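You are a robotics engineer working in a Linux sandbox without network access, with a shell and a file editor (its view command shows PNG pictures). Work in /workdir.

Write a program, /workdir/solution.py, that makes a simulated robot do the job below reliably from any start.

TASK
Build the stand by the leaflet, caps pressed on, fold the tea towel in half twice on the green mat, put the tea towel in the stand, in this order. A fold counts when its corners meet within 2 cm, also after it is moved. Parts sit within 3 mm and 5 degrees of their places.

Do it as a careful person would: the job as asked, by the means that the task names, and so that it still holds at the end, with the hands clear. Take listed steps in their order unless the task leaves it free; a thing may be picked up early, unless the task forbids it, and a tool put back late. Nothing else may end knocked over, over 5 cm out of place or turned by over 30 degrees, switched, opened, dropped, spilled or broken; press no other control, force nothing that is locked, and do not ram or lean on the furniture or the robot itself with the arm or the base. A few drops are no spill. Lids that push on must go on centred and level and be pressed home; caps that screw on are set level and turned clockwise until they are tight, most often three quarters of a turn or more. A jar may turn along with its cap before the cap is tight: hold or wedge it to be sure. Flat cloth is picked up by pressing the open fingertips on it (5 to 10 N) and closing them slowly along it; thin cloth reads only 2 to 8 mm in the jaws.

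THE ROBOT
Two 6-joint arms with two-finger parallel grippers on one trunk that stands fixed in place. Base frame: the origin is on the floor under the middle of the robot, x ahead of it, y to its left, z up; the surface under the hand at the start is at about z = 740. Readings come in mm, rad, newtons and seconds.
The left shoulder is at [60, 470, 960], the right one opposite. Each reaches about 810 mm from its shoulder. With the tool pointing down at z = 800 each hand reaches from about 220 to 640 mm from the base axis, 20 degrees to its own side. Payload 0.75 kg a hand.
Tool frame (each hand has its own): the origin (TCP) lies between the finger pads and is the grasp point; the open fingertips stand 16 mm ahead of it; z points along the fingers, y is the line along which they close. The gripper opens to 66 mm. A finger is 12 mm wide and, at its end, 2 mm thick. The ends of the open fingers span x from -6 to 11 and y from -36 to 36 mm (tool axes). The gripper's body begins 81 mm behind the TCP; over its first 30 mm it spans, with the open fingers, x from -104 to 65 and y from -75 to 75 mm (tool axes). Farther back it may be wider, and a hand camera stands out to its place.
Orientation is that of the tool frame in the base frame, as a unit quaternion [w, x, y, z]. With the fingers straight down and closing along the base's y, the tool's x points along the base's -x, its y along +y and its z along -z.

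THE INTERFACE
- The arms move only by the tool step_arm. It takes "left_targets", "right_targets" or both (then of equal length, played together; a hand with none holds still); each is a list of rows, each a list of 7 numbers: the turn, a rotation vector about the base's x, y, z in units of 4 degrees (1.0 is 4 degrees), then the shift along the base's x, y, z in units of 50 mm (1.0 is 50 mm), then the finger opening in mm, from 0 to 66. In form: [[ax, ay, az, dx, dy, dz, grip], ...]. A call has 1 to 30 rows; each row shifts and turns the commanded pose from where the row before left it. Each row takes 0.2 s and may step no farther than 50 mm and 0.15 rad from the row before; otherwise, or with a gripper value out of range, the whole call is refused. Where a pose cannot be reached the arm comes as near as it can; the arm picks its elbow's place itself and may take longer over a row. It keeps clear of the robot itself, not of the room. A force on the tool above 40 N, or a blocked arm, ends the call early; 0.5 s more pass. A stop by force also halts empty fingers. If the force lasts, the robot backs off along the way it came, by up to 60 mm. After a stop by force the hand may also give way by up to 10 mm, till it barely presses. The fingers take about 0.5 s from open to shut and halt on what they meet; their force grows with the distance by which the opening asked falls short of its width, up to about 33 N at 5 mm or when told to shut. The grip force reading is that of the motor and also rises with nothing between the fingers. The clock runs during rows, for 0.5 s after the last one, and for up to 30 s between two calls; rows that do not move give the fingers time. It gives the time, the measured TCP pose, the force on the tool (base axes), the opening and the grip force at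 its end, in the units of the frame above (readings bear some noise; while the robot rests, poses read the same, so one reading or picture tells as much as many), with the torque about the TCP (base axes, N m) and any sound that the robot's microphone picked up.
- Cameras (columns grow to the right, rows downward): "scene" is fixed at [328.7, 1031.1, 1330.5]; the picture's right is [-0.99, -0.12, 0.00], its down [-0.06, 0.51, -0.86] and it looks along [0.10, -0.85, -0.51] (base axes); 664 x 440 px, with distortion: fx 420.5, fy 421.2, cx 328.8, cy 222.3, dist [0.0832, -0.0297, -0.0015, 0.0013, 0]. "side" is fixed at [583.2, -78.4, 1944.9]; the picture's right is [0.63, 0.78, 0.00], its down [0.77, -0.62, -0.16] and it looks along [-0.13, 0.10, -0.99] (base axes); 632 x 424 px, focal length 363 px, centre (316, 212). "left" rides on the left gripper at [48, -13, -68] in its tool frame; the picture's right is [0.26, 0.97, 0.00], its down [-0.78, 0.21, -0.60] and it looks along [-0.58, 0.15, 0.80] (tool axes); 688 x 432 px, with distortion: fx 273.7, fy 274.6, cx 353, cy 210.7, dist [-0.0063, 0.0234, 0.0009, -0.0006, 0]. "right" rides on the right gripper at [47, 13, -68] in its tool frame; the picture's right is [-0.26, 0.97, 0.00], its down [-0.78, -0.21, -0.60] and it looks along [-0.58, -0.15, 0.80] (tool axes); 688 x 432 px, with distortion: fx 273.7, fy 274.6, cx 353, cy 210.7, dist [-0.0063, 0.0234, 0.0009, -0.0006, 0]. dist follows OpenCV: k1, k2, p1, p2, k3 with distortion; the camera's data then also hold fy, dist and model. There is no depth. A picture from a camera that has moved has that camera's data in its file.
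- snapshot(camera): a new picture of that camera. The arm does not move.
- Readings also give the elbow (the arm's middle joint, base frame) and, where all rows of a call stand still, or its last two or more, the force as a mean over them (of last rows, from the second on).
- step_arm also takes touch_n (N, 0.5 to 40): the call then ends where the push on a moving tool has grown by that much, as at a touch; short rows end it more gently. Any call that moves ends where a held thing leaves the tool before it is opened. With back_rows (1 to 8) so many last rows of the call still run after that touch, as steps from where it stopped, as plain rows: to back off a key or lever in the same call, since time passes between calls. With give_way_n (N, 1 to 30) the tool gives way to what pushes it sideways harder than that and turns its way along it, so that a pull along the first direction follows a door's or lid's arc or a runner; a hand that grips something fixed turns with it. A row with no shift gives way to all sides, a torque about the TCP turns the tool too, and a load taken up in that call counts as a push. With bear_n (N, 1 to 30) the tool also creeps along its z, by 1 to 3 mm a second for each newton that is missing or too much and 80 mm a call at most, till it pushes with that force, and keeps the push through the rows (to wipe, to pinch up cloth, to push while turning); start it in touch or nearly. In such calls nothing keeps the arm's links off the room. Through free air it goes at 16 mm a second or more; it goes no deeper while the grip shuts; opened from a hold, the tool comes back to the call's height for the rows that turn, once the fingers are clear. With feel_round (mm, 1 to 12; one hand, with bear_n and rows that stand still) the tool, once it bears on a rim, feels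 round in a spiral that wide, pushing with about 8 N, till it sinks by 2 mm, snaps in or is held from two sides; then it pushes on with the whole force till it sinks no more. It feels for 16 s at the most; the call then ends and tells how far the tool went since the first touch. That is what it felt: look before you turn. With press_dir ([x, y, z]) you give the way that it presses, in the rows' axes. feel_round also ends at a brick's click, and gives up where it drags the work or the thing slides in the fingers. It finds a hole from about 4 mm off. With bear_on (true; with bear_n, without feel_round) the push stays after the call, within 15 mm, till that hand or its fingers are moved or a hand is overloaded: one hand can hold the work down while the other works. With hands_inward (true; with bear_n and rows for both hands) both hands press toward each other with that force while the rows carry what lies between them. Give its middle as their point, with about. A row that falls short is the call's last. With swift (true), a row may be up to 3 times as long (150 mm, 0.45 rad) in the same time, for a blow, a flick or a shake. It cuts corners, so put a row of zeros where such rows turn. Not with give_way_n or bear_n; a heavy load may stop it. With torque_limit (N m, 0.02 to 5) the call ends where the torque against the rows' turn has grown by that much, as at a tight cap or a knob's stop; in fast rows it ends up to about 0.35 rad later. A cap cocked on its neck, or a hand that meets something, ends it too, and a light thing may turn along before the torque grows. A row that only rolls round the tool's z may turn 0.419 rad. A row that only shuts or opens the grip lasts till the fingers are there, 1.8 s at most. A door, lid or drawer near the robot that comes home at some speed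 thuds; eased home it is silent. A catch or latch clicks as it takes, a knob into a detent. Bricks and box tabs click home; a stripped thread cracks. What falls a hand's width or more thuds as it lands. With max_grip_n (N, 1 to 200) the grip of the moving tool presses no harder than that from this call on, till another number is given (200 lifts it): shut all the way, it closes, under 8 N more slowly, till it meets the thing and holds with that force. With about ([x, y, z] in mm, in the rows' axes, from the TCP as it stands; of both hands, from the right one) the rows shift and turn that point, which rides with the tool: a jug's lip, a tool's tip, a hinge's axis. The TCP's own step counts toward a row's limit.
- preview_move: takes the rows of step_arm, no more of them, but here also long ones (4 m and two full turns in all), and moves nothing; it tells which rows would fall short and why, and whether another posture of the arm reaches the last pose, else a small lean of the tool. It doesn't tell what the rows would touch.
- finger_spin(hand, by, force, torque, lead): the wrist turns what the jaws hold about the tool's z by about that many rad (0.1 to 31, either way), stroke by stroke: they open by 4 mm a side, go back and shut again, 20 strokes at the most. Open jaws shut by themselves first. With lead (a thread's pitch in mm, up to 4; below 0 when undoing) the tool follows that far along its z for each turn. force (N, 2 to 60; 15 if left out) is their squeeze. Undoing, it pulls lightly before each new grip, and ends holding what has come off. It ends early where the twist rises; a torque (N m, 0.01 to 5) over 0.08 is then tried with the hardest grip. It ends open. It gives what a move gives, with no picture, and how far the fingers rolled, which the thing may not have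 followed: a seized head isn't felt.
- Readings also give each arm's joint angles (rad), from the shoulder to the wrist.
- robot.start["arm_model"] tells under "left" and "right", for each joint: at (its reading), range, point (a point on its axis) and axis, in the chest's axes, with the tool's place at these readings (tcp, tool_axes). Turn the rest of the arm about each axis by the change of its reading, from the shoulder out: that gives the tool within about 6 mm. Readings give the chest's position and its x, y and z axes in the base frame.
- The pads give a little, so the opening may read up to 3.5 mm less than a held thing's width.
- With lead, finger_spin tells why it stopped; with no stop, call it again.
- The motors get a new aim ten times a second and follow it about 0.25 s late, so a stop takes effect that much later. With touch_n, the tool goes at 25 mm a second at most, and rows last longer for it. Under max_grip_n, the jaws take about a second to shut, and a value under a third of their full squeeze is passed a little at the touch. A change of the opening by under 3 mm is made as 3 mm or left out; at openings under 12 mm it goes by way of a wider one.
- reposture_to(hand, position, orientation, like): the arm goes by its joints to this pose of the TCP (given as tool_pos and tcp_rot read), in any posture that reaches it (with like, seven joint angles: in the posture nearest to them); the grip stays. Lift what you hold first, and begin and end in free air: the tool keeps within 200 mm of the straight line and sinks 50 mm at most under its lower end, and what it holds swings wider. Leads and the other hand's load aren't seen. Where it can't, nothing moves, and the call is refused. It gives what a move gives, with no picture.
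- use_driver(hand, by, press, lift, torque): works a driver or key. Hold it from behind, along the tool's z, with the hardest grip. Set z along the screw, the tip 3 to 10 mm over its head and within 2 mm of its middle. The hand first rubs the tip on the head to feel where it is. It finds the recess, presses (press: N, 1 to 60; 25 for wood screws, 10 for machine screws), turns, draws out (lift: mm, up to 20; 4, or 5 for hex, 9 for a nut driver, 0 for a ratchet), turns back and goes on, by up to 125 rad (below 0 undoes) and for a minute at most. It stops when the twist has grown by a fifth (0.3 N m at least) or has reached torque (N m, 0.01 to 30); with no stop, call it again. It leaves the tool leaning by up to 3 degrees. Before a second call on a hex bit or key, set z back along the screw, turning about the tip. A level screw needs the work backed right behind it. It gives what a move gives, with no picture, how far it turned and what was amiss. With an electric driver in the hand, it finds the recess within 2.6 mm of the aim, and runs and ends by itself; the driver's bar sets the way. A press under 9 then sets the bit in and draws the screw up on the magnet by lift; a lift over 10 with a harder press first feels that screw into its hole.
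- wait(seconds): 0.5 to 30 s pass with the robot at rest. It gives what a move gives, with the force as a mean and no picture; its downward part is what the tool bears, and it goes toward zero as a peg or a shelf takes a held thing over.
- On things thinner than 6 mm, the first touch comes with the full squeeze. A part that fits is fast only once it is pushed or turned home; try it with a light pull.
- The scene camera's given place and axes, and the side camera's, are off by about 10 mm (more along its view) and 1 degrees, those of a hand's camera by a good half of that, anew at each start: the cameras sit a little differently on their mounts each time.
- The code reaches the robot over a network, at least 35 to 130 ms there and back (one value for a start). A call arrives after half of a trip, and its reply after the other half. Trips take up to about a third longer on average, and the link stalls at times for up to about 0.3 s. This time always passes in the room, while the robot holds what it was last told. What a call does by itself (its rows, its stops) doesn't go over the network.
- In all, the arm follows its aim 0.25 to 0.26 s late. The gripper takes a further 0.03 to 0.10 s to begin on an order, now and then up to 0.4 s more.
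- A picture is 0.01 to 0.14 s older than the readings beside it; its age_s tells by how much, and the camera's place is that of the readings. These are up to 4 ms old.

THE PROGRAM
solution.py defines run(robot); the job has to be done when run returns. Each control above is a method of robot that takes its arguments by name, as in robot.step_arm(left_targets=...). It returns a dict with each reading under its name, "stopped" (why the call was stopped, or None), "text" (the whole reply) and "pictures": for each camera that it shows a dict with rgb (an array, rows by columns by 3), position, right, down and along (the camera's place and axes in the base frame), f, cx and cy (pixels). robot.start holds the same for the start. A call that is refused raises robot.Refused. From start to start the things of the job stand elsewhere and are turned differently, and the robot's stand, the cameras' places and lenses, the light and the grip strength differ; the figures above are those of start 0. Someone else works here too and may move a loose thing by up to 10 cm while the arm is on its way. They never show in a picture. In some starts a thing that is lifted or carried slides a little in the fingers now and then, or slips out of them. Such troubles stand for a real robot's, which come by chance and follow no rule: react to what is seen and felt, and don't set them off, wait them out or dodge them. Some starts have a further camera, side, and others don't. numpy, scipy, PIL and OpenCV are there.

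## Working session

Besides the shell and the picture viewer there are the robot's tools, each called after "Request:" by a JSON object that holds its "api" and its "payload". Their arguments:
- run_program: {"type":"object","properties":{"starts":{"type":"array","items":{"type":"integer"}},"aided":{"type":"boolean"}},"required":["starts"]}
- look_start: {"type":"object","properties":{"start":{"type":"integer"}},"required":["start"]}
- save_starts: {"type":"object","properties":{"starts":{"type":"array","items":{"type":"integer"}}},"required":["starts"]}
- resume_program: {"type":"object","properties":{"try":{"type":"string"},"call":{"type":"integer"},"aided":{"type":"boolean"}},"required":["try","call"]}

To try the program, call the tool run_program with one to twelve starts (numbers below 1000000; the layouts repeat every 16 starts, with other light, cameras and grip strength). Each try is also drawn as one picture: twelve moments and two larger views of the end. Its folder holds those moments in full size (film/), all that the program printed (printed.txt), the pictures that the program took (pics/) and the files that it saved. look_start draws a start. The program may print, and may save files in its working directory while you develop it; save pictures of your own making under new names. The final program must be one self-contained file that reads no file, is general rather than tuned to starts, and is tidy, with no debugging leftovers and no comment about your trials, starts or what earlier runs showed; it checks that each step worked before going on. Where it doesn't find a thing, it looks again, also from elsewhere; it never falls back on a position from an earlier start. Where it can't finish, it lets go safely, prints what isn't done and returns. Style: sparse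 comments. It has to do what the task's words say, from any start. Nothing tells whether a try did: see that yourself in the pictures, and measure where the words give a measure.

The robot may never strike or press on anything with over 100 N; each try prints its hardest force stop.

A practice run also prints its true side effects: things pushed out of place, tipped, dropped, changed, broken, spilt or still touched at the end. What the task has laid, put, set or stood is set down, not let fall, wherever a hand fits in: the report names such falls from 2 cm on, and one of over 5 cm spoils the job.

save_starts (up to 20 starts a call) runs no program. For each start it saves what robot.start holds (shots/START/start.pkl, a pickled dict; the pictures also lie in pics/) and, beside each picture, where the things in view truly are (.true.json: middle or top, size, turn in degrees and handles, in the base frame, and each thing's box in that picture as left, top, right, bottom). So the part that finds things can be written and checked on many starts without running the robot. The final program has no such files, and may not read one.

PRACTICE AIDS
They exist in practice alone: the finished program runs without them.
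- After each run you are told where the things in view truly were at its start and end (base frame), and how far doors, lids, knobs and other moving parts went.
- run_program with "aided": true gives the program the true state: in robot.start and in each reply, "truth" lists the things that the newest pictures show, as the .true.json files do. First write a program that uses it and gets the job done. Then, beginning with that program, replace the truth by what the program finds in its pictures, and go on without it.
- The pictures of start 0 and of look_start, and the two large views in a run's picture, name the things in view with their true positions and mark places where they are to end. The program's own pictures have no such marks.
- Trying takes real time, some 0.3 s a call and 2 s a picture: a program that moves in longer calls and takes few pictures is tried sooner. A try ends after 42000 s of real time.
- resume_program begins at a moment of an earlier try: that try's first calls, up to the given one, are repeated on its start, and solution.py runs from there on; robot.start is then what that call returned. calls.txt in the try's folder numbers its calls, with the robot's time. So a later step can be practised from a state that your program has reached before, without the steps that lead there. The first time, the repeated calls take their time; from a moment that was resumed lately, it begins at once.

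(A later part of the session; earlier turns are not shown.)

View /workdir/view/a.png

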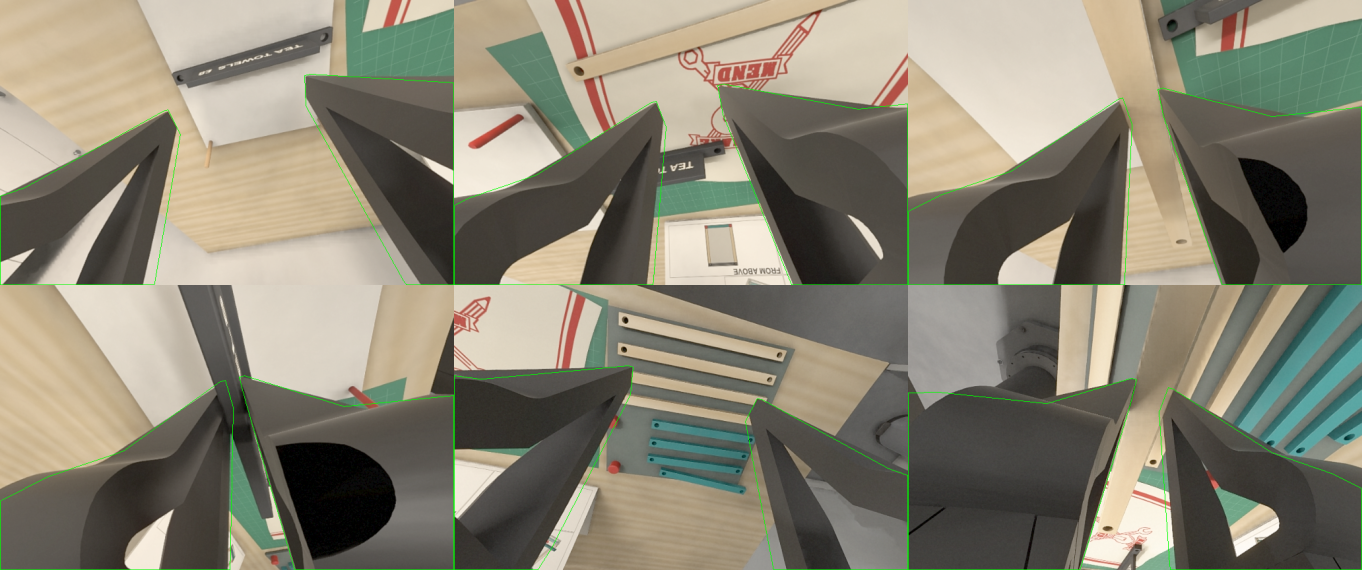

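```bash
cd /workdir; python3 - <<'E'
s=open('src/c_shot.py').read()
s=s.replace('''class Shot:
''','''FINGER = (np.array([[8.5, 0, 16.5], [8.5, 2.5, 16.5], [-6.5, 0, 16], [-34, 8, -46], [-30, 10, -80],
                    [18, 24, -38], [15, 11, -22], [10, 60, -70]]),
          np.array([[16, 18, -30], [15, 45, -34], [12, 75, -45], [20, 10, -62], [10, 60, -70]]))


class Shot:
''',1)
s=s.replace('''        self.read = arm.ik(camera_pose(picture) @ inverse(arm.mount))
        self.locate()
''','''        self.read = arm.ik(camera_pose(picture) @ inverse(arm.mount))
        self.locate()
        self.smooth = cv2.GaussianBlur(self.rgb.astype(np.float32), (0, 0), 0.6)
        self.clear = self.beside_fingers()
''')
s=s.replace('''    def project(self, points):''','''    def beside_fingers(self):
        mask = np.ones(self.rgb.shape[:2], np.uint8)
        for hull, side in itertools.product(FINGER, (-1, 1)):
            local = apply(inverse(self.camera) @ self.tool, (hull + [0, self.opening / 2, 0]) * [1, side, 1])
            pixels = local[:, :2] / np.maximum(local[:, 2:], 2) * np.diag(self.lens)[:2] + self.lens[:2, 2]
            cv2.fillConvexPoly(mask, cv2.convexHull(pixels.round().astype(np.int32)), 0)
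        return cv2.erode(mask, np.ones((5, 5)), borderValue=0)

    def project(self, points):''',1)
open('src/c_shot.py','w').write(s)
E
cat > src/d_fit.py <<'E'


# ---------------------------------------------------------------- fitting shapes to edges

class Shape:
    """Blocks (low, high), upright rods (x, y, foot, top, radius) and level rings (x, y, z, radius).

    Screens are blocks that only hide.
    """

    def __init__(self, blocks=(), rods=(), rings=(), screens=()):
        self.blocks, self.screens = np.reshape(blocks, (-1, 2, 3)), np.reshape(screens, (-1, 2, 3))
        self.rods, self.rings = rods, rings

    def edges(self, eye):
        """Points on the edges that eye sees, with their directions and the points of close parallel edges."""
        found = []

        def add(points, ways, owner=None, beside=None):
            others = [block for k, block in enumerate(self.blocks) if k != owner] + list(self.screens)
            free = ~hidden(points, eye, others)
            beside = points + 1e3 if beside is None else beside
            found.append(np.stack(np.broadcast_arrays(points, ways, beside), 1)[free])

        for k, (low, high) in enumerate(self.blocks):
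            for along, across, side in itertools.product((0, 1), (None,), (0, 1)):
                across, steps = 1 - along, np.arange(low[along] + 2.5, high[along] - 2, 4.0)
                top = np.tile([low, high][side], (len(steps), 1)).astype(float)
                top[:, along], top[:, 2] = steps, high[2]
                faces = (eye[across] - top[0, across]) * (2 * side - 1) > 0
                add(top, np.eye(3)[along], k, top - (high - low) * UP if faces else None)
        for x, y, foot, top, radius in self.rods:
            away = bearing(np.array([x, y]) - eye[:2])
            spread = np.arccos(min(radius / max(norm(eye[:2] - [x, y]), 1e-6), 1))
            if spread > 1:
                for side in (-1, 1):
                    heights = np.arange(foot + 3, top - 1, 2.5)[:, None]
                    add([x, y, 0] + radius * toward(away + side * (np.pi - spread)) + heights * UP, UP)
            turns = away + (np.pi - spread) * np.linspace(-1, 1, 12)
            add(*ring(x, y, top - 1, radius, turns))
        for x, y, z, radius in self.rings:
            add(*ring(x, y, z, radius, np.linspace(0, 2 * np.pi, int(4 * radius), endpoint=False)), 0)
        return np.concatenate(found).transpose(1, 0, 2)


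def ring(x, y, z, radius, turns):
    out = np.array([toward(turn) for turn in turns])
    return [x, y, z] + radius * out, np.cross(UP, out)


def hidden(points, eye, blocks, margin=0.8):
    out = np.zeros(len(points), bool)
    way = np.where(np.abs(eye - points) < 1e-6, 1e-6, eye - points)
    for low, high in blocks:
        first, second = (low - margin - points) / way, (high + margin - points) / way
        enters, leaves = np.minimum(first, second).max(1), np.maximum(first, second).min(1)
        out |= (enters < leaves) & (leaves > 0)
    return out


def nudge(pose, change):
    """The pose shifted (mm) and turned (degrees) about its own axes."""
    return pose @ frame(change[:3], spin(rad(change[3:])))


def edge_profiles(shape, pose, shot, reach):
    """Contrast across each edge point in view, and how a change of the pose moves the point across."""
    points, ways, beside = shape.edges(apply(inverse(pose), shot.camera[:3, 3]))
    pixels = shot.project(apply(pose, points))
    ways = shot.project(apply(pose, points + 0.1 * ways)) - pixels
    ways /= np.maximum(norm(ways, axis=1, keepdims=True), 1e-9)
    across = ways[:, ::-1] * [-1, 1]
    gap = np.abs(((shot.project(apply(pose, beside)) - pixels) * across).sum(1))
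    seen = (lookup(shot.clear, pixels, cv2.INTER_NEAREST) > 0) & ((gap > 2.5) | (gap < 0.4))
    if not seen.any():
        return np.zeros((0, 4 * reach + 1)), np.zeros((0, 6)), points[seen]
    points, pixels, ways, across = points[seen], pixels[seen], ways[seen], across[seen]
    steps = np.arange(-2 * reach - 1, 2 * reach + 2) / 2
    line = pixels[:, None] + steps[:, None] * across[:, None]
    colours = sum(lookup(shot.smooth, line + along * ways[:, None]) for along in (-0.8, 0.8)) / 2
    contrast = norm(colours[:, 2:] - colours[:, :-2], axis=2) / (colours.mean((1, 2))[:, None] + 40)
    contrast *= lookup(shot.clear, line[:, 1:-1], cv2.INTER_NEAREST)
    moves = [((shot.project(apply(nudge(pose, 0.01 * axis), points)) - pixels) * across).sum(1) / 0.01 for axis in np.eye(6)]
    return contrast, np.transpose(moves), points


def edge_offsets(contrast, width):
    """Pixels to the best edge near each profile's middle, and its weight."""
    steps = (np.arange(contrast.shape[1]) - contrast.shape[1] // 2) / 2
    peak = np.pad((contrast[:, 1:-1] >= contrast[:, :-2]) & (contrast[:, 1:-1] > contrast[:, 2:]), ((0, 0), (1, 1)))
    merit = peak * np.sqrt(contrast) * np.exp(-0.5 * (steps / width) ** 2)
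    rows, best = np.arange(len(contrast)), np.clip(merit.argmax(1), 1, len(steps) - 2)
    before, at, after = (contrast[rows, best + k] for k in (-1, 0, 1))
    offsets = steps[best] + 0.25 * (after - before) / np.maximum(2 * at - before - after, 1e-6) * peak[rows, best]
    return offsets, peak[rows, best] * at ** 2 / (at ** 2 + 0.06 ** 2)


def search(shape, pose, shots, spread, count=6000):
    """The pose within spread (mm and degrees, own axes) whose edges lie best on those of the pictures."""
    trials = np.random.default_rng(0).uniform(-1, 1, (count, 6)) * spread
    contrast, moves, _ = (np.concatenate(part) for part in zip(*(edge_profiles(shape, pose, shot, 24) for shot in shots)))
    if len(contrast) < 10:
        return pose
    merit = np.pad(cv2.GaussianBlur(contrast ** 2 / (contrast ** 2 + 0.08 ** 2), (9, 1), 0), ((0, 0), (1, 1)))
    rows, best = np.arange(0, len(merit), len(merit) // 300 + 1), np.zeros(6)
    for share in (1.0, 0.3):
        changes = best + share * trials
        columns = np.clip((2 * changes @ moves[rows].T).round().astype(int) + merit.shape[1] // 2, 0, merit.shape[1] - 1)
        best = changes[merit[rows, columns].sum(1).argmax()]
    return nudge(pose, best)


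def fit(shape, pose, shots, spread):
    """Refines a pose that is right to some pixels; returns it and the share of its edges that the pictures bear out."""
    total, support = np.zeros(6), 0.0
    for width in (2.0, 1.5, 1.0, 0.8):
        contrast, moves, _ = (np.concatenate(part) for part in zip(*(edge_profiles(shape, pose, shot, 4) for shot in shots)))
        if len(contrast) < 10:
            return pose, 0.0
        offsets, weights = edge_offsets(contrast, width)
        moves, change = moves * spread, np.zeros(6)
        for _ in range(4):
            trust = weights / (1 + (2 * (offsets - moves @ change) / width) ** 2)
            change = np.linalg.solve((moves.T * trust) @ moves + np.eye(6), (moves.T * trust) @ offsets - total)
        pose, total = nudge(pose, change * spread), total + change
        support = np.mean(weights * (np.abs(offsets - moves @ change) < 1))
    return pose, support
E
sed -i 's/for along, across, side in itertools.product((0, 1), (None,), (0, 1)):/for along, side in itertools.product((0, 1), (0, 1)):/' src/d_fit.py
cat >> dev/lib.py <<'E'
def draw_fit(im,shape,pose,s):
    c,m,p=edge_profiles(shape,pose,s,4)
    if not len(c): return im
    o,w=edge_offsets(c,0.8); good=(np.abs(o)<1)&(w>0.4); k=im.shape[1]/s.rgb.shape[1]
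    uv=(s.project(apply(pose,p))+0.5)*k-0.5
    dots(im,uv[good],(0,255,0),0.8); dots(im,uv[~good],(255,0,255),0.8); return im
def xyy(p): return np.r_[p[:3,3],deg(bearing(p[:3,0]))]
E
cd dev; cat > t4.py <<'E'
from lib import *
def stand_shape(r=4,red=59,wood=67): return Shape([[[-143,-113,-12],[143,113,0]]],[(x,y,0,wood if x>0 else red,r) for x in(-130,130) for y in(-100,100)])
for r in ('023_start0','023_start6','023_start8','023_start11','023_start15'):
    S=[s for s in shots(r) if s.arm.name=='right' and s.tag in('survey','stand','dowel','boardpre','boardheld','hover')]
    st=records(r,'things')[0][4]; P=frame(at_height(st['centre'],752),rz(rad(st['yaw']+90))); sh=stand_shape()
    P=search(sh,P,S[:3],np.array([12,12,0,0,0,2.5])); P,sup=fit(sh,P,S,np.array([3,3,3,.3,.3,1]))
    print(r,st['centre'],st['yaw']+90,xyy(P),deg(turn_of(P))[:2],round(sup,2))
    for s in S:
        Q,sup=fit(sh,P,[s],np.array([3,3,0,0,0,.5])); print('   ',s.tag,xyy(inverse(P)@Q),round(sup,2),len(edge_profiles(sh,Q,s,4)[0]))
    if r=='023_start0': grid([draw_fit(s.rgb.copy(),sh,P,s)[:260] for s in S[:6]],cols=2)
E
time python3 t4.py
```

```text
023_start0 [499.0, -344.0, 779.0] -8.0 [ 499.78 -346.06  749.93   -7.65] [0.08 0.35] 0.67
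    survey [-0.82  0.04  0.    0.03] 0.81 449
    stand [-0.58 -0.18 -0.    0.07] 0.82 196
    stand [-0.5  -0.19 -0.    0.03] 0.88 146
    dowel [ 0.16 -0.27 -0.    0.02] 0.82 138
    dowel [ 0.2   0.07 -0.   -0.  ] 0.87 342
    boardpre [ 0.6   0.88 -0.    0.05] 0.77 40
    boardheld [-0.13  0.46  0.    0.16] 0.91 109
    hover [ 0.02 -0.12 -0.    0.06] 0.44 140
    hover [-0.15  0.05  0.    0.08] 0.4 126
    hover [-0.07 -0.11  0.    0.02] 0.82 67
    hover [0.06 0.18 0.   0.01] 0.8 232
    hover [-0.24 -0.19  0.    0.04] 0.08 115
    hover [ 0.07 -0.23 -0.   -0.02] 0.02 109
023_start6 [431.0, -323.0, 779.0] 14.0 [ 427.36 -327.21  750.92   13.34] [ 0.27 -0.12] 0.65
    survey [ 0.34 -0.18  0.    0.04] 0.79 276
    stand [-0.06  0.    0.    0.02] 0.83 199
    stand [-0.    0.11  0.   -0.04] 0.86 180
    dowel [ 0.15 -0.69 -0.    0.14] 0.87 161
    dowel [ 0.29  0.28 -0.    0.02] 0.86 292
    boardpre [-0.83 -0.41 -0.   -0.08] 0.73 44
    boardheld [-0.37  0.21  0.    0.08] 0.91 145
    hover [-0.27 -0.03  0.   -0.03] 0.49 147
    hover [0.07 0.11 0.   0.11] 0.43 133
    hover [-0.49 -0.15 -0.   -0.01] 0.81 76
    hover [ 0.03  0.2  -0.    0.  ] 0.75 227
    hover [-0.29 -0.75  0.    0.16] 0.31 109
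    hover [-0.34  0.93  0.    0.21] 0.24 98
    hover [-0.47 -0.    0.   -0.01] 0.97 16
    hover [-0.65 -0.92 -0.    0.02] 0.91 89
023_start8 [429.0, -386.0, 779.0] 21.0 [ 436.53 -390.14  750.68   20.4 ] [-0.2  -0.06] 0.73
    survey [-0.85 -0.86 -0.    0.1 ] 0.83 309
    stand [-0.77 -0.71  0.    0.03] 0.85 208
    stand [ 0.74 -0.96  0.   -0.04] 0.8 162
    dowel [-0.13  0.69  0.   -0.11] 0.88 171
    dowel [0.13 0.15 0.   0.01] 0.85 294
    boardpre [ 0.65  0.45  0.   -0.25] 0.58 47
    boardheld [ 0.33 -0.61  0.    0.01] 0.79 205
    hover [0.25 0.29 0.   0.08] 0.51 147
    hover [ 0.2   0.07 -0.   -0.02] 0.51 131
    hover [-0.1   0.21 -0.    0.11] 0.84 78
    hover [-0.01 -0.24 -0.   -0.  ] 0.83 175
023_start11 [446.0, -311.0, 779.0] -2.0 [ 439.88 -311.87  751.54   -1.93] [-0.07  0.36] 0.62
    survey [-0.51  0.55  0.   -0.09] 0.78 231
    stand [-0.38  0.14  0.   -0.12] 0.84 197
    stand [-0.45  0.09  0.   -0.08] 0.82 161
    dowel [-0.2   0.3   0.   -0.12] 0.9 150
    dowel [ 0.79  0.02  0.   -0.07] 0.77 288
    boardpre [ 0.94 -0.25  0.    0.1 ] 0.77 44
    boardheld [-0.23 -0.02 -0.   -0.05] 0.91 129
    hover [ 0.33 -0.61  0.   -0.15] 0.51 143
    hover [ 0.58  0.    0.   -0.12] 0.42 130
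    hover [ 0.45 -0.19  0.   -0.19] 0.78 75
    hover [ 0.57  0.25  0.   -0.08] 0.82 220
    hover [-0.38  0.89  0.   -0.14] 0.28 113
    hover [ 0.08 -0.13  0.   -0.01] 0.25 102
    hover [-0.35 -0.    0.   -0.13] 0.98 14
    hover [ 0.06  1.15  0.   -0.17] 0.94 91
023_start15 [499.0, -368.0, 779.0] -23.0 [ 499.82 -366.75  752.57  -22.69] [ 0.21 -0.07] 0.66
    survey [-0.11  1.26  0.   -0.05] 0.87 455
    stand [ 0.34  0.62  0.   -0.05] 0.83 189
    stand [-0.23  0.02  0.   -0.02] 0.82 185
    dowel [-0.35 -0.33 -0.    0.09] 0.87 112
    dowel [ 0.5  -0.08  0.   -0.08] 0.86 390
    boardpre [ 0.17 -0.22 -0.   -0.09] 0.67 37
    boardheld [-0.21  1.39  0.    0.03] 0.88 79
    hover [-0.13  0.09  0.    0.2 ] 0.69 85
    hover [ 0.46 -0.15  0.    0.2 ] 0.52 89
    hover [ 0.54 -0.09 -0.   -0.11] 0.79 62
    hover [ 0.41  0.1  -0.    0.11] 0.78 169
    hover [-0.72  0.99  0.    0.1 ] 0.11 86
    hover [-0.74  0.49  0.    0.09] 0.12 90
real	0m2.343s
user	0m2.774s
sys	0m0.273s
```

View /workdir/view/a.png

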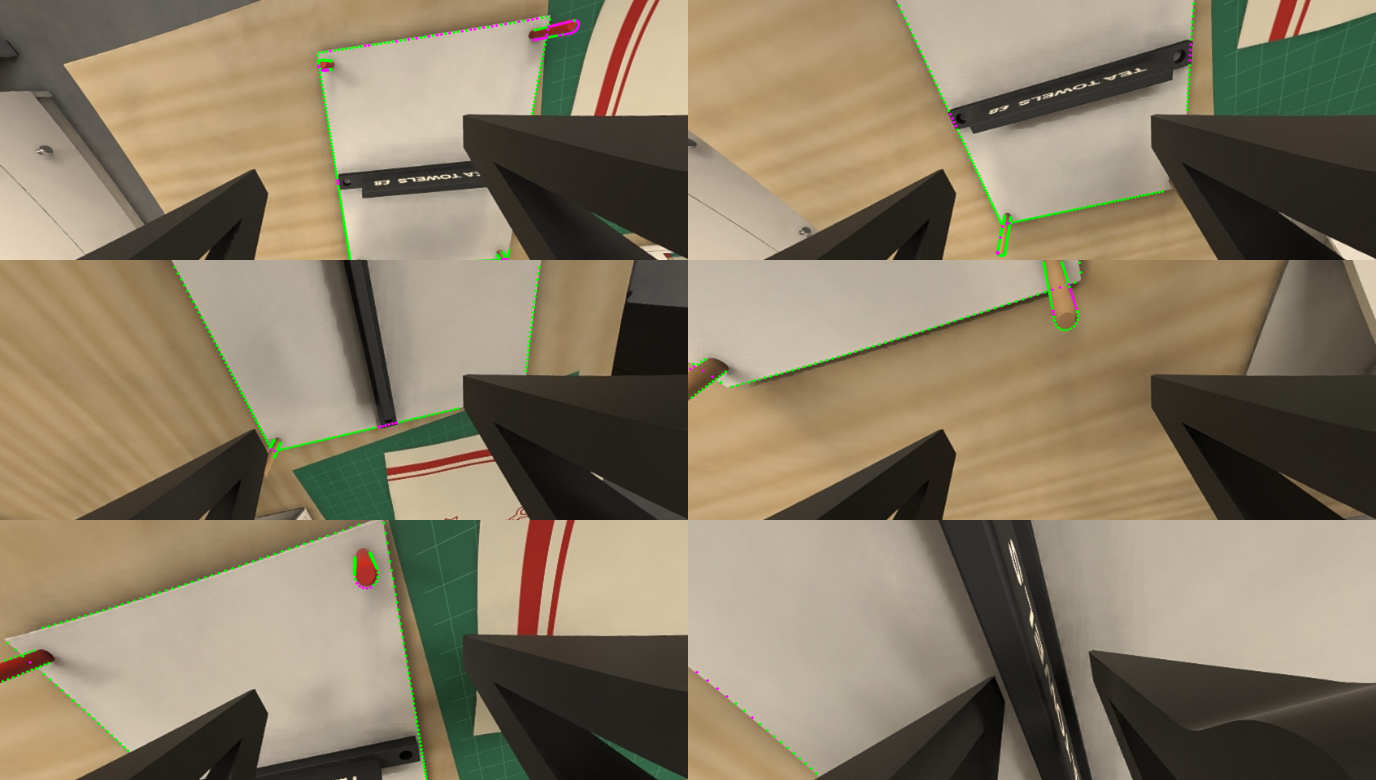

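```bash
cd /workdir/dev; cat > t5.py <<'E'
from lib import *
def stand_shape(r=4,red=59,wood=67): return Shape([[[-143,-113,-12],[143,113,0]]],[(x,y,0,wood if x>0 else red,r) for x in(-130,130) for y in(-100,100)])
def slat_shape(L,r=5.2,w=9): return Shape([[[-L/2,-w,0],[L/2,w,11]]],rings=[(x,0,11,r) for x in(10-L/2,L/2-10)])
R=('023_start0','023_start6','023_start8','023_start11','023_start15')
D=[];SL=[];B=[];C=[]
for r in R:
    A=shots(r); th=records(r,'things')[0]
    S=[s for s in A if s.arm.name=='right' and s.tag in('survey','stand','dowel')]
    st=th[4]; P=frame(at_height(st['centre'],752),rz(rad(st['yaw']+90))); sh=stand_shape()
    P=search(sh,P,S[:3],np.array([12,12,0,0,0,2.5])); P,sup=fit(sh,P,S,np.array([3,3,3,.3,.3,1]))
    D+=[(s,fit(sh,P,[s],np.array([2,2,2,.3,.3,.5]))[0]) for s in S+[s for s in A if s.tag in('towelslat','hover')][:6]]
    B+=[(s,fit(sh,P,[s],np.array([2,2,2,.3,.3,.5]))[0]) for s in S[:3]]
    T=[s for s in A if s.tag=='towelslat']
    for k,s in enumerate(T):
        if r=='023_start8': continue
        L=280 if k<2 else 220; Q=frame([360,0,741],rz(np.pi/2)); Q=search(slat_shape(L),Q,[s],np.array([8,8,0,0,0,2])); Q,sup=fit(slat_shape(L),Q,[s],np.array([3,3,2,.1,.5,1])); SL.append((s,L,Q)); print(r,L,xyy(Q),round(sup,2))
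    C+=[s for s in A if s.tag=='cap']
def sc(shape,P,s):
    c,m,p=edge_profiles(shape,P,s,4); return c[:,8].sum() if len(c) else 0
def rel(v): v=np.array(v); return (v/v.max()).round(2)
rs=np.arange(3.5,4.7,.1); print('rod r',rs,rel([sum(sc(Shape(rods=[(x,y,0,50,r) for x in(-130,130) for y in(-100,100)]),P,s) for s,P in D) for r in rs]))
def toponly(x,h): return Shape(rods=[(x,y,h-3,h,4) for y in(-100,100)])
hs=np.arange(52,62,.5); print('red',hs,rel([sum(sc(toponly(-130,h),P,s) for s,P in D) for h in hs]))
hs=np.arange(62,72,.5); print('wood',hs,rel([sum(sc(toponly(130,h),P,s) for s,P in D) for h in hs]))
rs=np.arange(4.4,6.1,.1); print('hole',rs,rel([sum(sc(Shape(rings=[(x,0,11,r) for x in(10-L/2,L/2-10)]),Q,s)/int(4*r) for s,L,Q in SL) for r in rs]))
grid([draw_fit(cv2.resize(s.rgb,None,fx=2,fy=2,interpolation=cv2.INTER_CUBIC),slat_shape(L),Q,s)[:330] for s,L,Q in SL[::3]],cols=1)
E
time python3 t5.py
```

```text
023_start0 280 [355.55   0.97 741.21  90.02] 0.91
023_start0 280 [355.76   1.08 741.23  90.1 ] 0.73
023_start0 220 [358.48   0.75 740.88  90.26] 0.79
023_start0 220 [358.86   0.54 740.71  90.16] 0.91
023_start6 280 [357.6   -0.95 741.    89.75] 0.88
023_start6 280 [357.41  -0.95 740.86  89.71] 0.7
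023_start6 220 [356.36  -2.01 740.59  89.5 ] 0.79
023_start6 220 [356.6   -2.14 740.76  89.63] 0.83
023_start11 280 [353.38  -3.79 740.6   90.11] 0.77
023_start11 280 [354.03  -5.14 740.89  90.13] 0.63
023_start11 220 [353.51   6.03 740.46  89.99] 0.67
023_start11 220 [354.32   5.54 740.03  90.1 ] 0.66
023_start15 280 [359.79  -5.73 740.82  89.21] 0.74
023_start15 280 [358.27  -1.   740.49  89.18] 0.74
023_start15 220 [357.17  -4.1  741.55  89.11] 0.65
023_start15 220 [355.26  -1.02 740.22  89.29] 0.91
rod r [3.5 3.6 3.7 3.8 3.9 4.  4.1 4.2 4.3 4.4 4.5 4.6 4.7] [0.83 0.9  0.95 0.99 1.   0.99 0.95 0.88 0.81 0.73 0.65 0.58 0.51]
red [52.  52.5 53.  53.5 54.  54.5 55.  55.5 56.  56.5 57.  57.5 58.  58.5 59.  59.5 60.  60.5 61.  61.5] [0.85 0.88 0.92 0.95 0.98 0.99 1.   0.98 0.94 0.88 0.78 0.68 0.6  0.52 0.46 0.4  0.36 0.32 0.29 0.26]
wood [62.  62.5 63.  63.5 64.  64.5 65.  65.5 66.  66.5 67.  67.5 68.  68.5 69.  69.5 70.  70.5 71.  71.5] [0.68 0.7  0.72 0.74 0.77 0.8  0.84 0.89 0.95 1.   1.   0.94 0.84 0.71 0.57 0.46 0.41 0.38 0.34 0.3 ]
hole [4.4 4.5 4.6 4.7 4.8 4.9 5.  5.1 5.2 5.3 5.4 5.5 5.6 5.7 5.8 5.9 6. ] [0.87 0.93 0.97 0.99 1.   0.99 0.96 0.91 0.85 0.78 0.7  0.62 0.54 0.47 0.4  0.34 0.29]
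real	0m4.668s
user	0m5.596s
sys	0m0.440s
```

View /workdir/view/a.png

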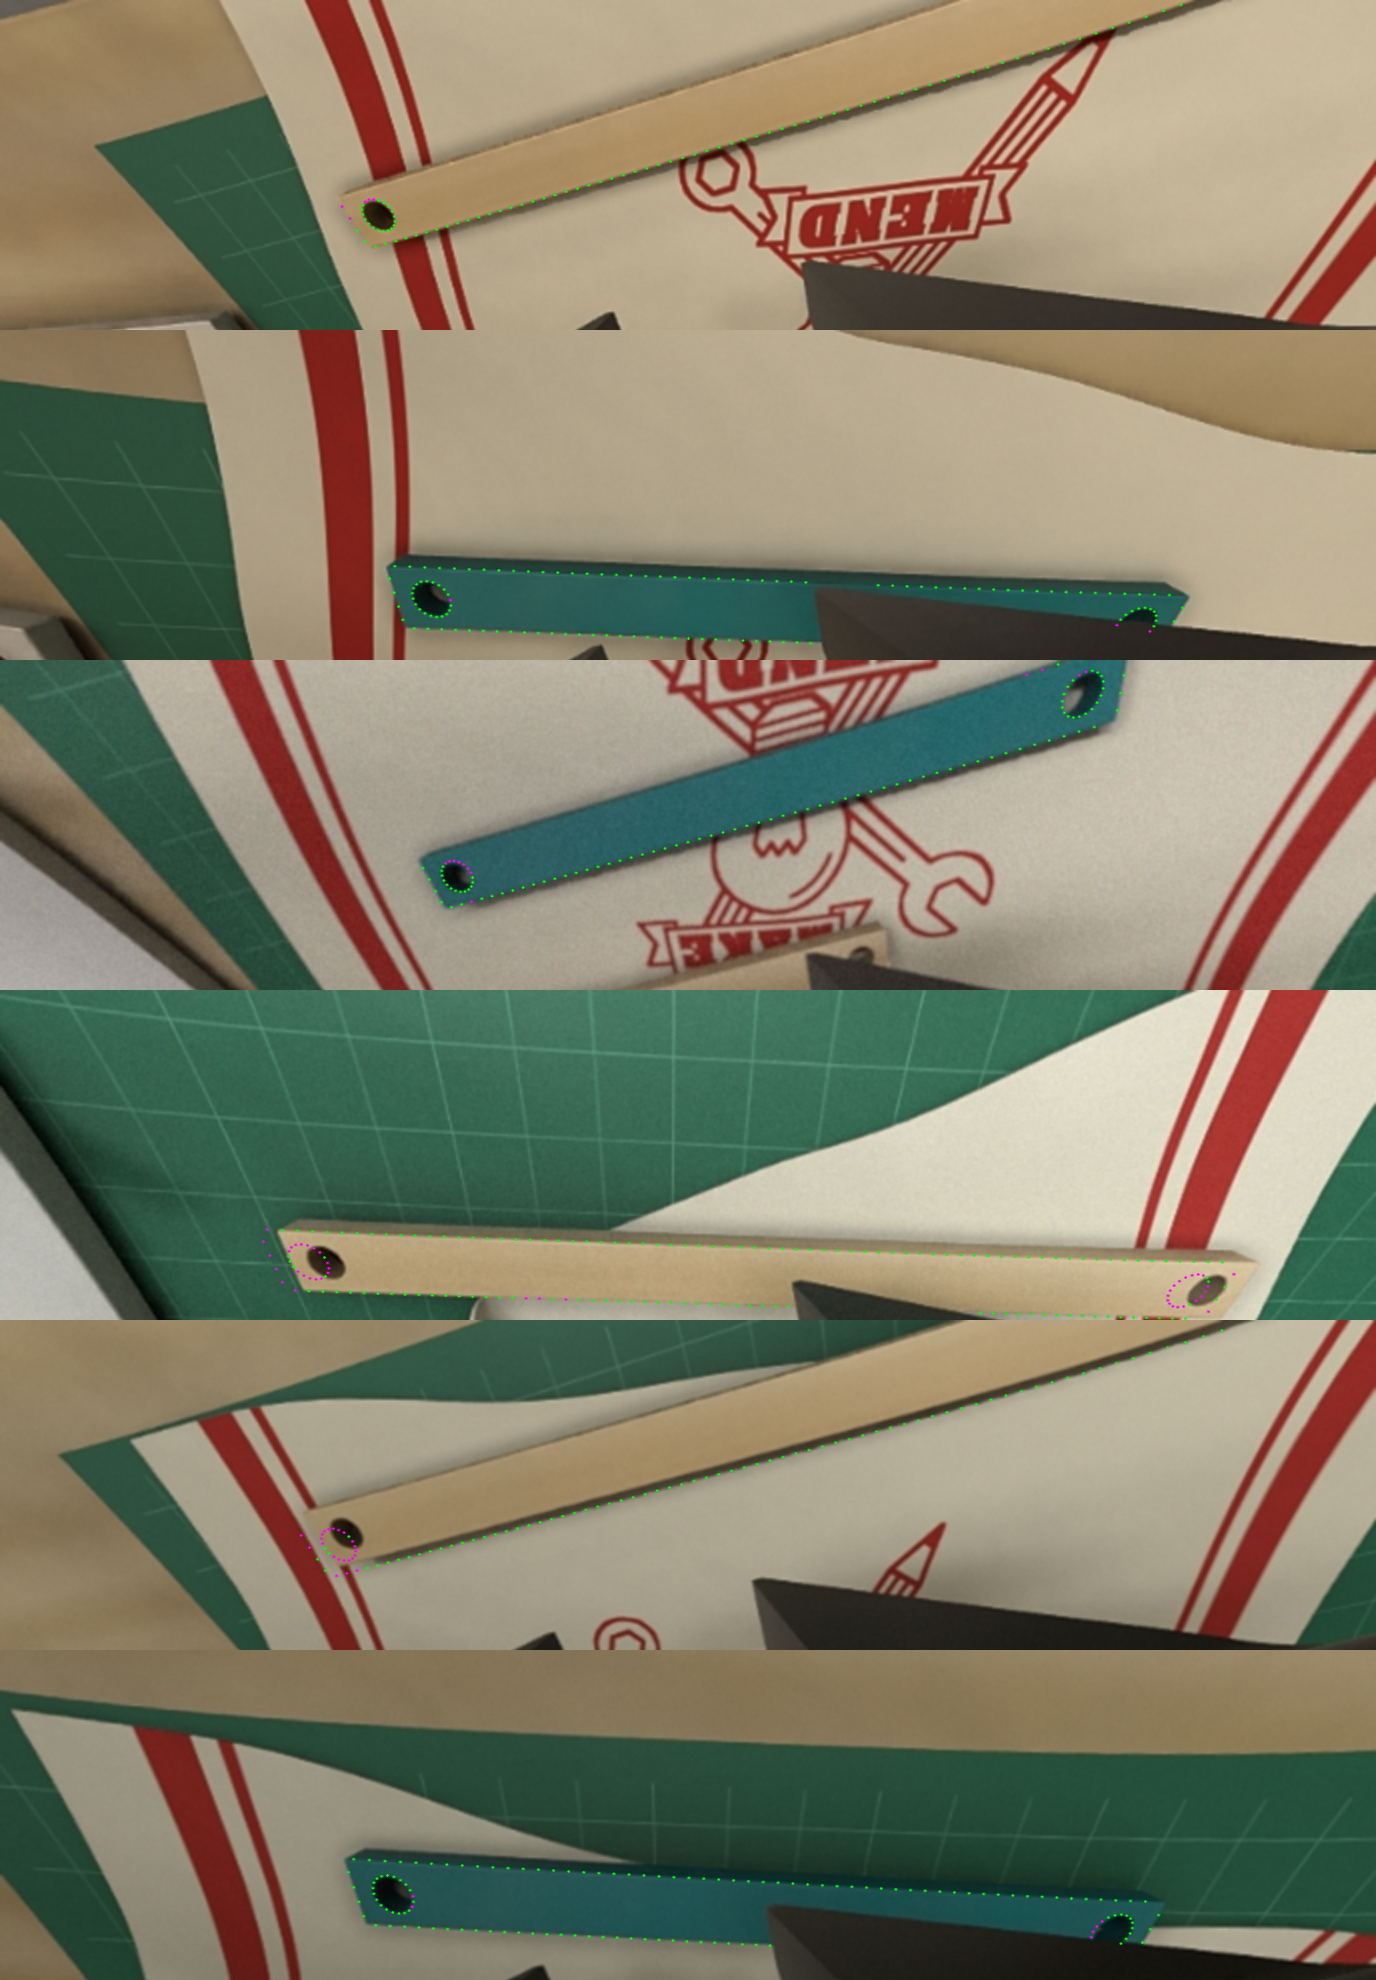

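```bash
cd /workdir
sed -i 's/\[18, 24, -38\], \[15, 11, -22\], \[10, 60, -70\]\]),/[20, 24, -36], [16, 11, -21], [10, 60, -70]]),/; s/np.array(\[\[16, 18, -30\], \[15, 45, -34\], \[12, 75, -45\]/np.array([[17, 18, -29], [17, 45, -33], [14, 75, -44]/' src/c_shot.py
cd dev; cat > t6.py <<'E'
from lib import *
def col(s,p):
    uv=s.project(p); ok=lookup(s.clear,uv,0)>0
    if ok.sum()<3: return None
    return np.median(lookup(s.smooth,uv)[ok],0)
def f(c): return '   -   -   - ' if c is None else '%3d %4.2f %4.2f'%(c[1],c[0]/c[1],c[2]/c[1])
for r in ('023_start0','023_start6','023_start8','023_start11','023_start15','023_start5','006_start2','006_start3'):
    A=shots(r); n=int(r.split('start')[1]); T=truth_things(n); g=np.linspace(-1,1,9)
    tw=[t for t in T if t['name']=='tea towel'][0]; st=[t for t in T if t['name']=='stand' and 'centre' in t][0]; mat=[t for t in T if t['name']=='green mat'][0]
    P={'towel':[np.array(tw['centre'])+[a*90,b*140,0] for a in g for b in g],
       'base':[at_height(st['centre'],752)+[a*90,b*60,0] for a in g for b in g],
       'table':[[660+a*20,y+b*30,740] for a in g for b in g for y in(-620,680)]+[[400+a*100,y+b*10,740] for a in g for b in g for y in(-640,680)],
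       'mat':[np.array(mat['top'])+[155+a*5,b*200,0] for a in g for b in g]}
    for k in('long slat','short slat'): P[k]=np.concatenate([apply(frame(t['centre'],rz(rad(t['yaw']))),[[a*80,0,5.5] for a in g]) for t in T if t['name']==k])
    P['cap']=np.concatenate([[np.array(t['centre'])+[a*3,0,9] for a in g] for t in T if t['name']=='dowel cap'])
    if r[-2:]=='t0': print(' '*24,*['%-13s'%k for k in P],sep='|')
    for h in('left','right'):
        S=[s for s in A if s.arm.name==h]
        for s in [S[0],S[8]]+[s for s in S if s.tag in('survey','test')][:1]: print('%-12s %s %-9s'%(r,h[0],s.tag),*[f(col(s,np.array(p,float))) for p in P.values()],sep='|')
E
python3 t6.py
```

```text
                        |towel        |base         |table        |mat          |long slat    |short slat   |cap          
023_start0   l cal      |213 1.08 0.86|198 1.05 0.92|181 1.18 0.74|111 0.51 0.71|   -   -   - |   -   -   - |   -   -   - 
023_start0   l cal      |213 1.08 0.86|111 1.06 0.92|183 1.17 0.75|113 0.54 0.72|   -   -   - |   -   -   - | 43 4.04 0.81
023_start0   l survey   |186 1.07 0.85|   -   -   - |116 1.18 0.73|   -   -   - |141 1.19 0.72| 85 0.34 0.97| 35 4.15 0.80
023_start0   r cal      |171 1.12 0.84|   -   -   - |104 1.16 0.75| 83 0.51 0.70|   -   -   - | 88 0.38 0.95| 36 4.11 0.77
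023_start0   r cal      |177 1.11 0.84|108 1.07 0.88| 83 0.61 0.90| 96 0.54 0.69|143 1.17 0.74| 85 0.49 0.95| 47 2.97 0.79
023_start0   r survey   |200 1.09 0.84|173 1.07 0.90|170 1.19 0.75|   -   -   - |   -   -   - |   -   -   - |   -   -   - 
023_start6   l cal      |191 1.02 0.94|161 1.00 0.99|143 1.12 0.81| 82 0.46 0.79|   -   -   - |   -   -   - |   -   -   - 
023_start6   l cal      |200 1.01 0.94|168 0.99 0.99|157 1.11 0.82|100 0.49 0.79|   -   -   - |   -   -   - | 32 4.30 0.87
023_start6   l survey   |200 1.02 0.94|   -   -   - |122 1.12 0.80|   -   -   - |149 1.13 0.80| 91 0.31 1.06| 34 4.10 0.87
023_start6   r cal      |166 1.07 0.91|   -   -   - |108 1.15 0.79| 76 0.48 0.77|   -   -   - | 85 0.39 1.03| 34 3.95 0.88
023_start6   r cal      |150 1.07 0.91|117 1.02 0.97| 92 1.15 0.77| 81 0.48 0.76|   -   -   - | 73 0.47 0.99| 41 2.79 0.91
023_start6   r survey   |180 1.05 0.92|161 1.02 0.98|141 1.14 0.80|   -   -   - |   -   -   - |   -   -   - |   -   -   - 
023_start8   l cal      |238 1.07 0.92|   -   -   - |185 1.18 0.80|116 0.54 0.77|   -   -   - |   -   -   - |   -   -   - 
023_start8   l cal      |254 1.00 0.96|210 1.07 0.96|209 1.17 0.81|138 0.54 0.78|   -   -   - |   -   -   - | 33 3.84 0.85
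023_start8   l survey   |228 1.08 0.92|   -   -   - |157 1.19 0.75|   -   -   - | 80 1.05 0.90| 60 0.73 1.01|   -   -   - 
023_start8   r cal      |188 1.07 0.90|   -   -   - |118 1.17 0.76| 91 0.50 0.75| 98 1.22 0.74| 53 0.36 1.02| 59 2.15 0.90
023_start8   r cal      |189 1.06 0.90|   -   -   - |125 1.16 0.78|110 0.50 0.75|111 1.19 0.75| 67 0.38 1.01| 63 1.59 0.97
023_start8   r survey   |199 1.06 0.91|185 1.05 0.97|164 1.16 0.79|   -   -   - |   -   -   - |   -   -   - |   -   -   - 
023_start11  l cal      |231 1.03 0.90|208 1.01 0.96|182 1.12 0.78|163 0.87 0.86|   -   -   - |   -   -   - |   -   -   - 
023_start11  l cal      |222 1.03 0.90|198 1.01 0.96|172 1.12 0.79|226 1.02 0.90|   -   -   - |   -   -   - | 51 3.17 0.87
023_start11  l survey   |220 1.03 0.90|   -   -   - |134 1.13 0.75|   -   -   - |163 1.15 0.77| 99 0.34 1.00| 41 3.82 0.85
023_start11  r cal      |194 1.03 0.90|   -   -   - |124 1.12 0.78| 88 0.46 0.75|   -   -   - |120 0.99 0.84| 45 3.08 0.87
023_start11  r cal      |209 1.04 0.89|171 1.00 0.95|135 1.11 0.78|112 0.63 0.77|   -   -   - |133 0.95 0.86| 62 2.15 0.85
023_start11  r survey   |202 1.02 0.90|186 1.00 0.96|167 1.12 0.79|   -   -   - |   -   -   - |   -   -   - |   -   -   - 
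023_start15  l cal      |202 1.01 0.89|111 1.00 0.91|166 1.09 0.78|102 0.47 0.75|   -   -   - |   -   -   - |   -   -   - 
023_start15  l cal      |211 1.01 0.90| 54 0.97 0.96|113 1.07 0.84|107 0.52 0.76|   -   -   - |   -   -   - | 41 3.58 0.84
023_start15  l survey   |207 1.00 0.90|   -   -   - | 98 1.11 0.75|   -   -   - |148 1.12 0.75| 93 0.38 0.97| 39 3.33 0.79
023_start15  r cal      |176 1.05 0.87|   -   -   - |105 1.17 0.72| 82 0.51 0.73|   -   -   - | 91 0.38 0.98| 39 3.52 0.80
023_start15  r cal      |173 1.06 0.88| 36 0.99 0.95| 83 0.77 0.89| 89 0.53 0.73|   -   -   - | 88 0.50 0.93| 52 2.40 0.82
023_start15  r survey   |185 1.04 0.88|152 1.02 0.93|145 1.13 0.77|   -   -   - |   -   -   - |   -   -   - |   -   -   - 
023_start5   l cal      |211 1.05 0.86|   -   -   - |166 1.15 0.75|111 0.50 0.72|   -   -   - |   -   -   - | 28 3.88 0.77
023_start5   l cal      |225 1.04 0.88|227 1.02 0.93|219 1.06 0.89|121 0.55 0.72|127 1.12 0.78| 95 0.57 0.94|   -   -   - 
023_start5   l survey   |216 1.04 0.89|   -   -   - | 67 1.00 0.97|   -   -   - | 81 1.12 0.78| 87 0.71 0.92|   -   -   - 
023_start5   r cal      |200 1.04 0.86|   -   -   - | 96 0.98 0.94|100 0.46 0.71|   -   -   - |108 0.42 0.95| 46 3.31 0.81
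023_start5   r cal      |196 1.09 0.86|   -   -   - |108 0.99 0.94|117 0.50 0.72|   -   -   - |110 0.50 0.94| 57 2.69 0.78
023_start5   r survey   |254 1.00 0.89|252 1.01 0.93|196 1.13 0.75|107 0.49 0.72|   -   -   - |   -   -   - |   -   -   - 
006_start2   l cal      |222 1.01 0.89|218 0.98 0.95|171 1.09 0.78|110 0.47 0.76|   -   -   - |   -   -   - | 29 3.60 0.83
006_start2   l cal      |241 1.00 0.90|158 0.97 0.95|190 1.07 0.82|165 0.81 0.83|222 1.06 0.82|109 0.39 1.00| 52 3.28 0.86
006_start2   l test     |   -   -   - |   -   -   - |   -   -   - |119 0.52 0.77|197 1.07 0.83|117 0.38 1.00| 51 2.90 0.90
006_start2   r cal      |198 1.04 0.91|   -   -   - |   -   -   - | 87 0.47 0.76|207 1.08 0.83|105 0.36 1.02| 38 3.96 0.85
006_start2   r cal      |198 1.03 0.91|   -   -   - |   -   -   - |108 0.49 0.77|   -   -   - |102 0.54 0.99| 63 2.46 0.87
006_start2   r test     |214 1.01 0.91|203 0.99 0.97|185 1.09 0.82|189 1.02 0.90|   -   -   - |   -   -   - |   -   -   - 
006_start3   l cal      |193 1.04 0.86|168 1.01 0.91|148 1.13 0.73| 91 0.47 0.71|   -   -   - |   -   -   - |   -   -   - 
006_start3   l cal      |194 1.04 0.86|161 1.01 0.92|153 1.12 0.74| 95 0.51 0.71|   -   -   - |   -   -   - | 26 3.92 0.78
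006_start3   l test     |   -   -   - |   -   -   - |   -   -   - | 96 0.51 0.73|175 1.10 0.81| 95 0.37 0.96| 38 3.57 0.80
006_start3   r cal      |216 1.05 0.87|   -   -   - |127 1.13 0.74| 95 0.49 0.73|   -   -   - |109 0.54 0.93| 49 3.16 0.76
006_start3   r cal      |210 1.05 0.86|136 1.00 0.91|125 1.11 0.77|111 0.50 0.72|   -   -   - |112 0.60 0.93| 65 2.37 0.83
006_start3   r test     |   -   -   - |223 1.00 0.93|204 1.11 0.75|112 0.48 0.72|   -   -   - |   -   -   - |   -   -   - 
```

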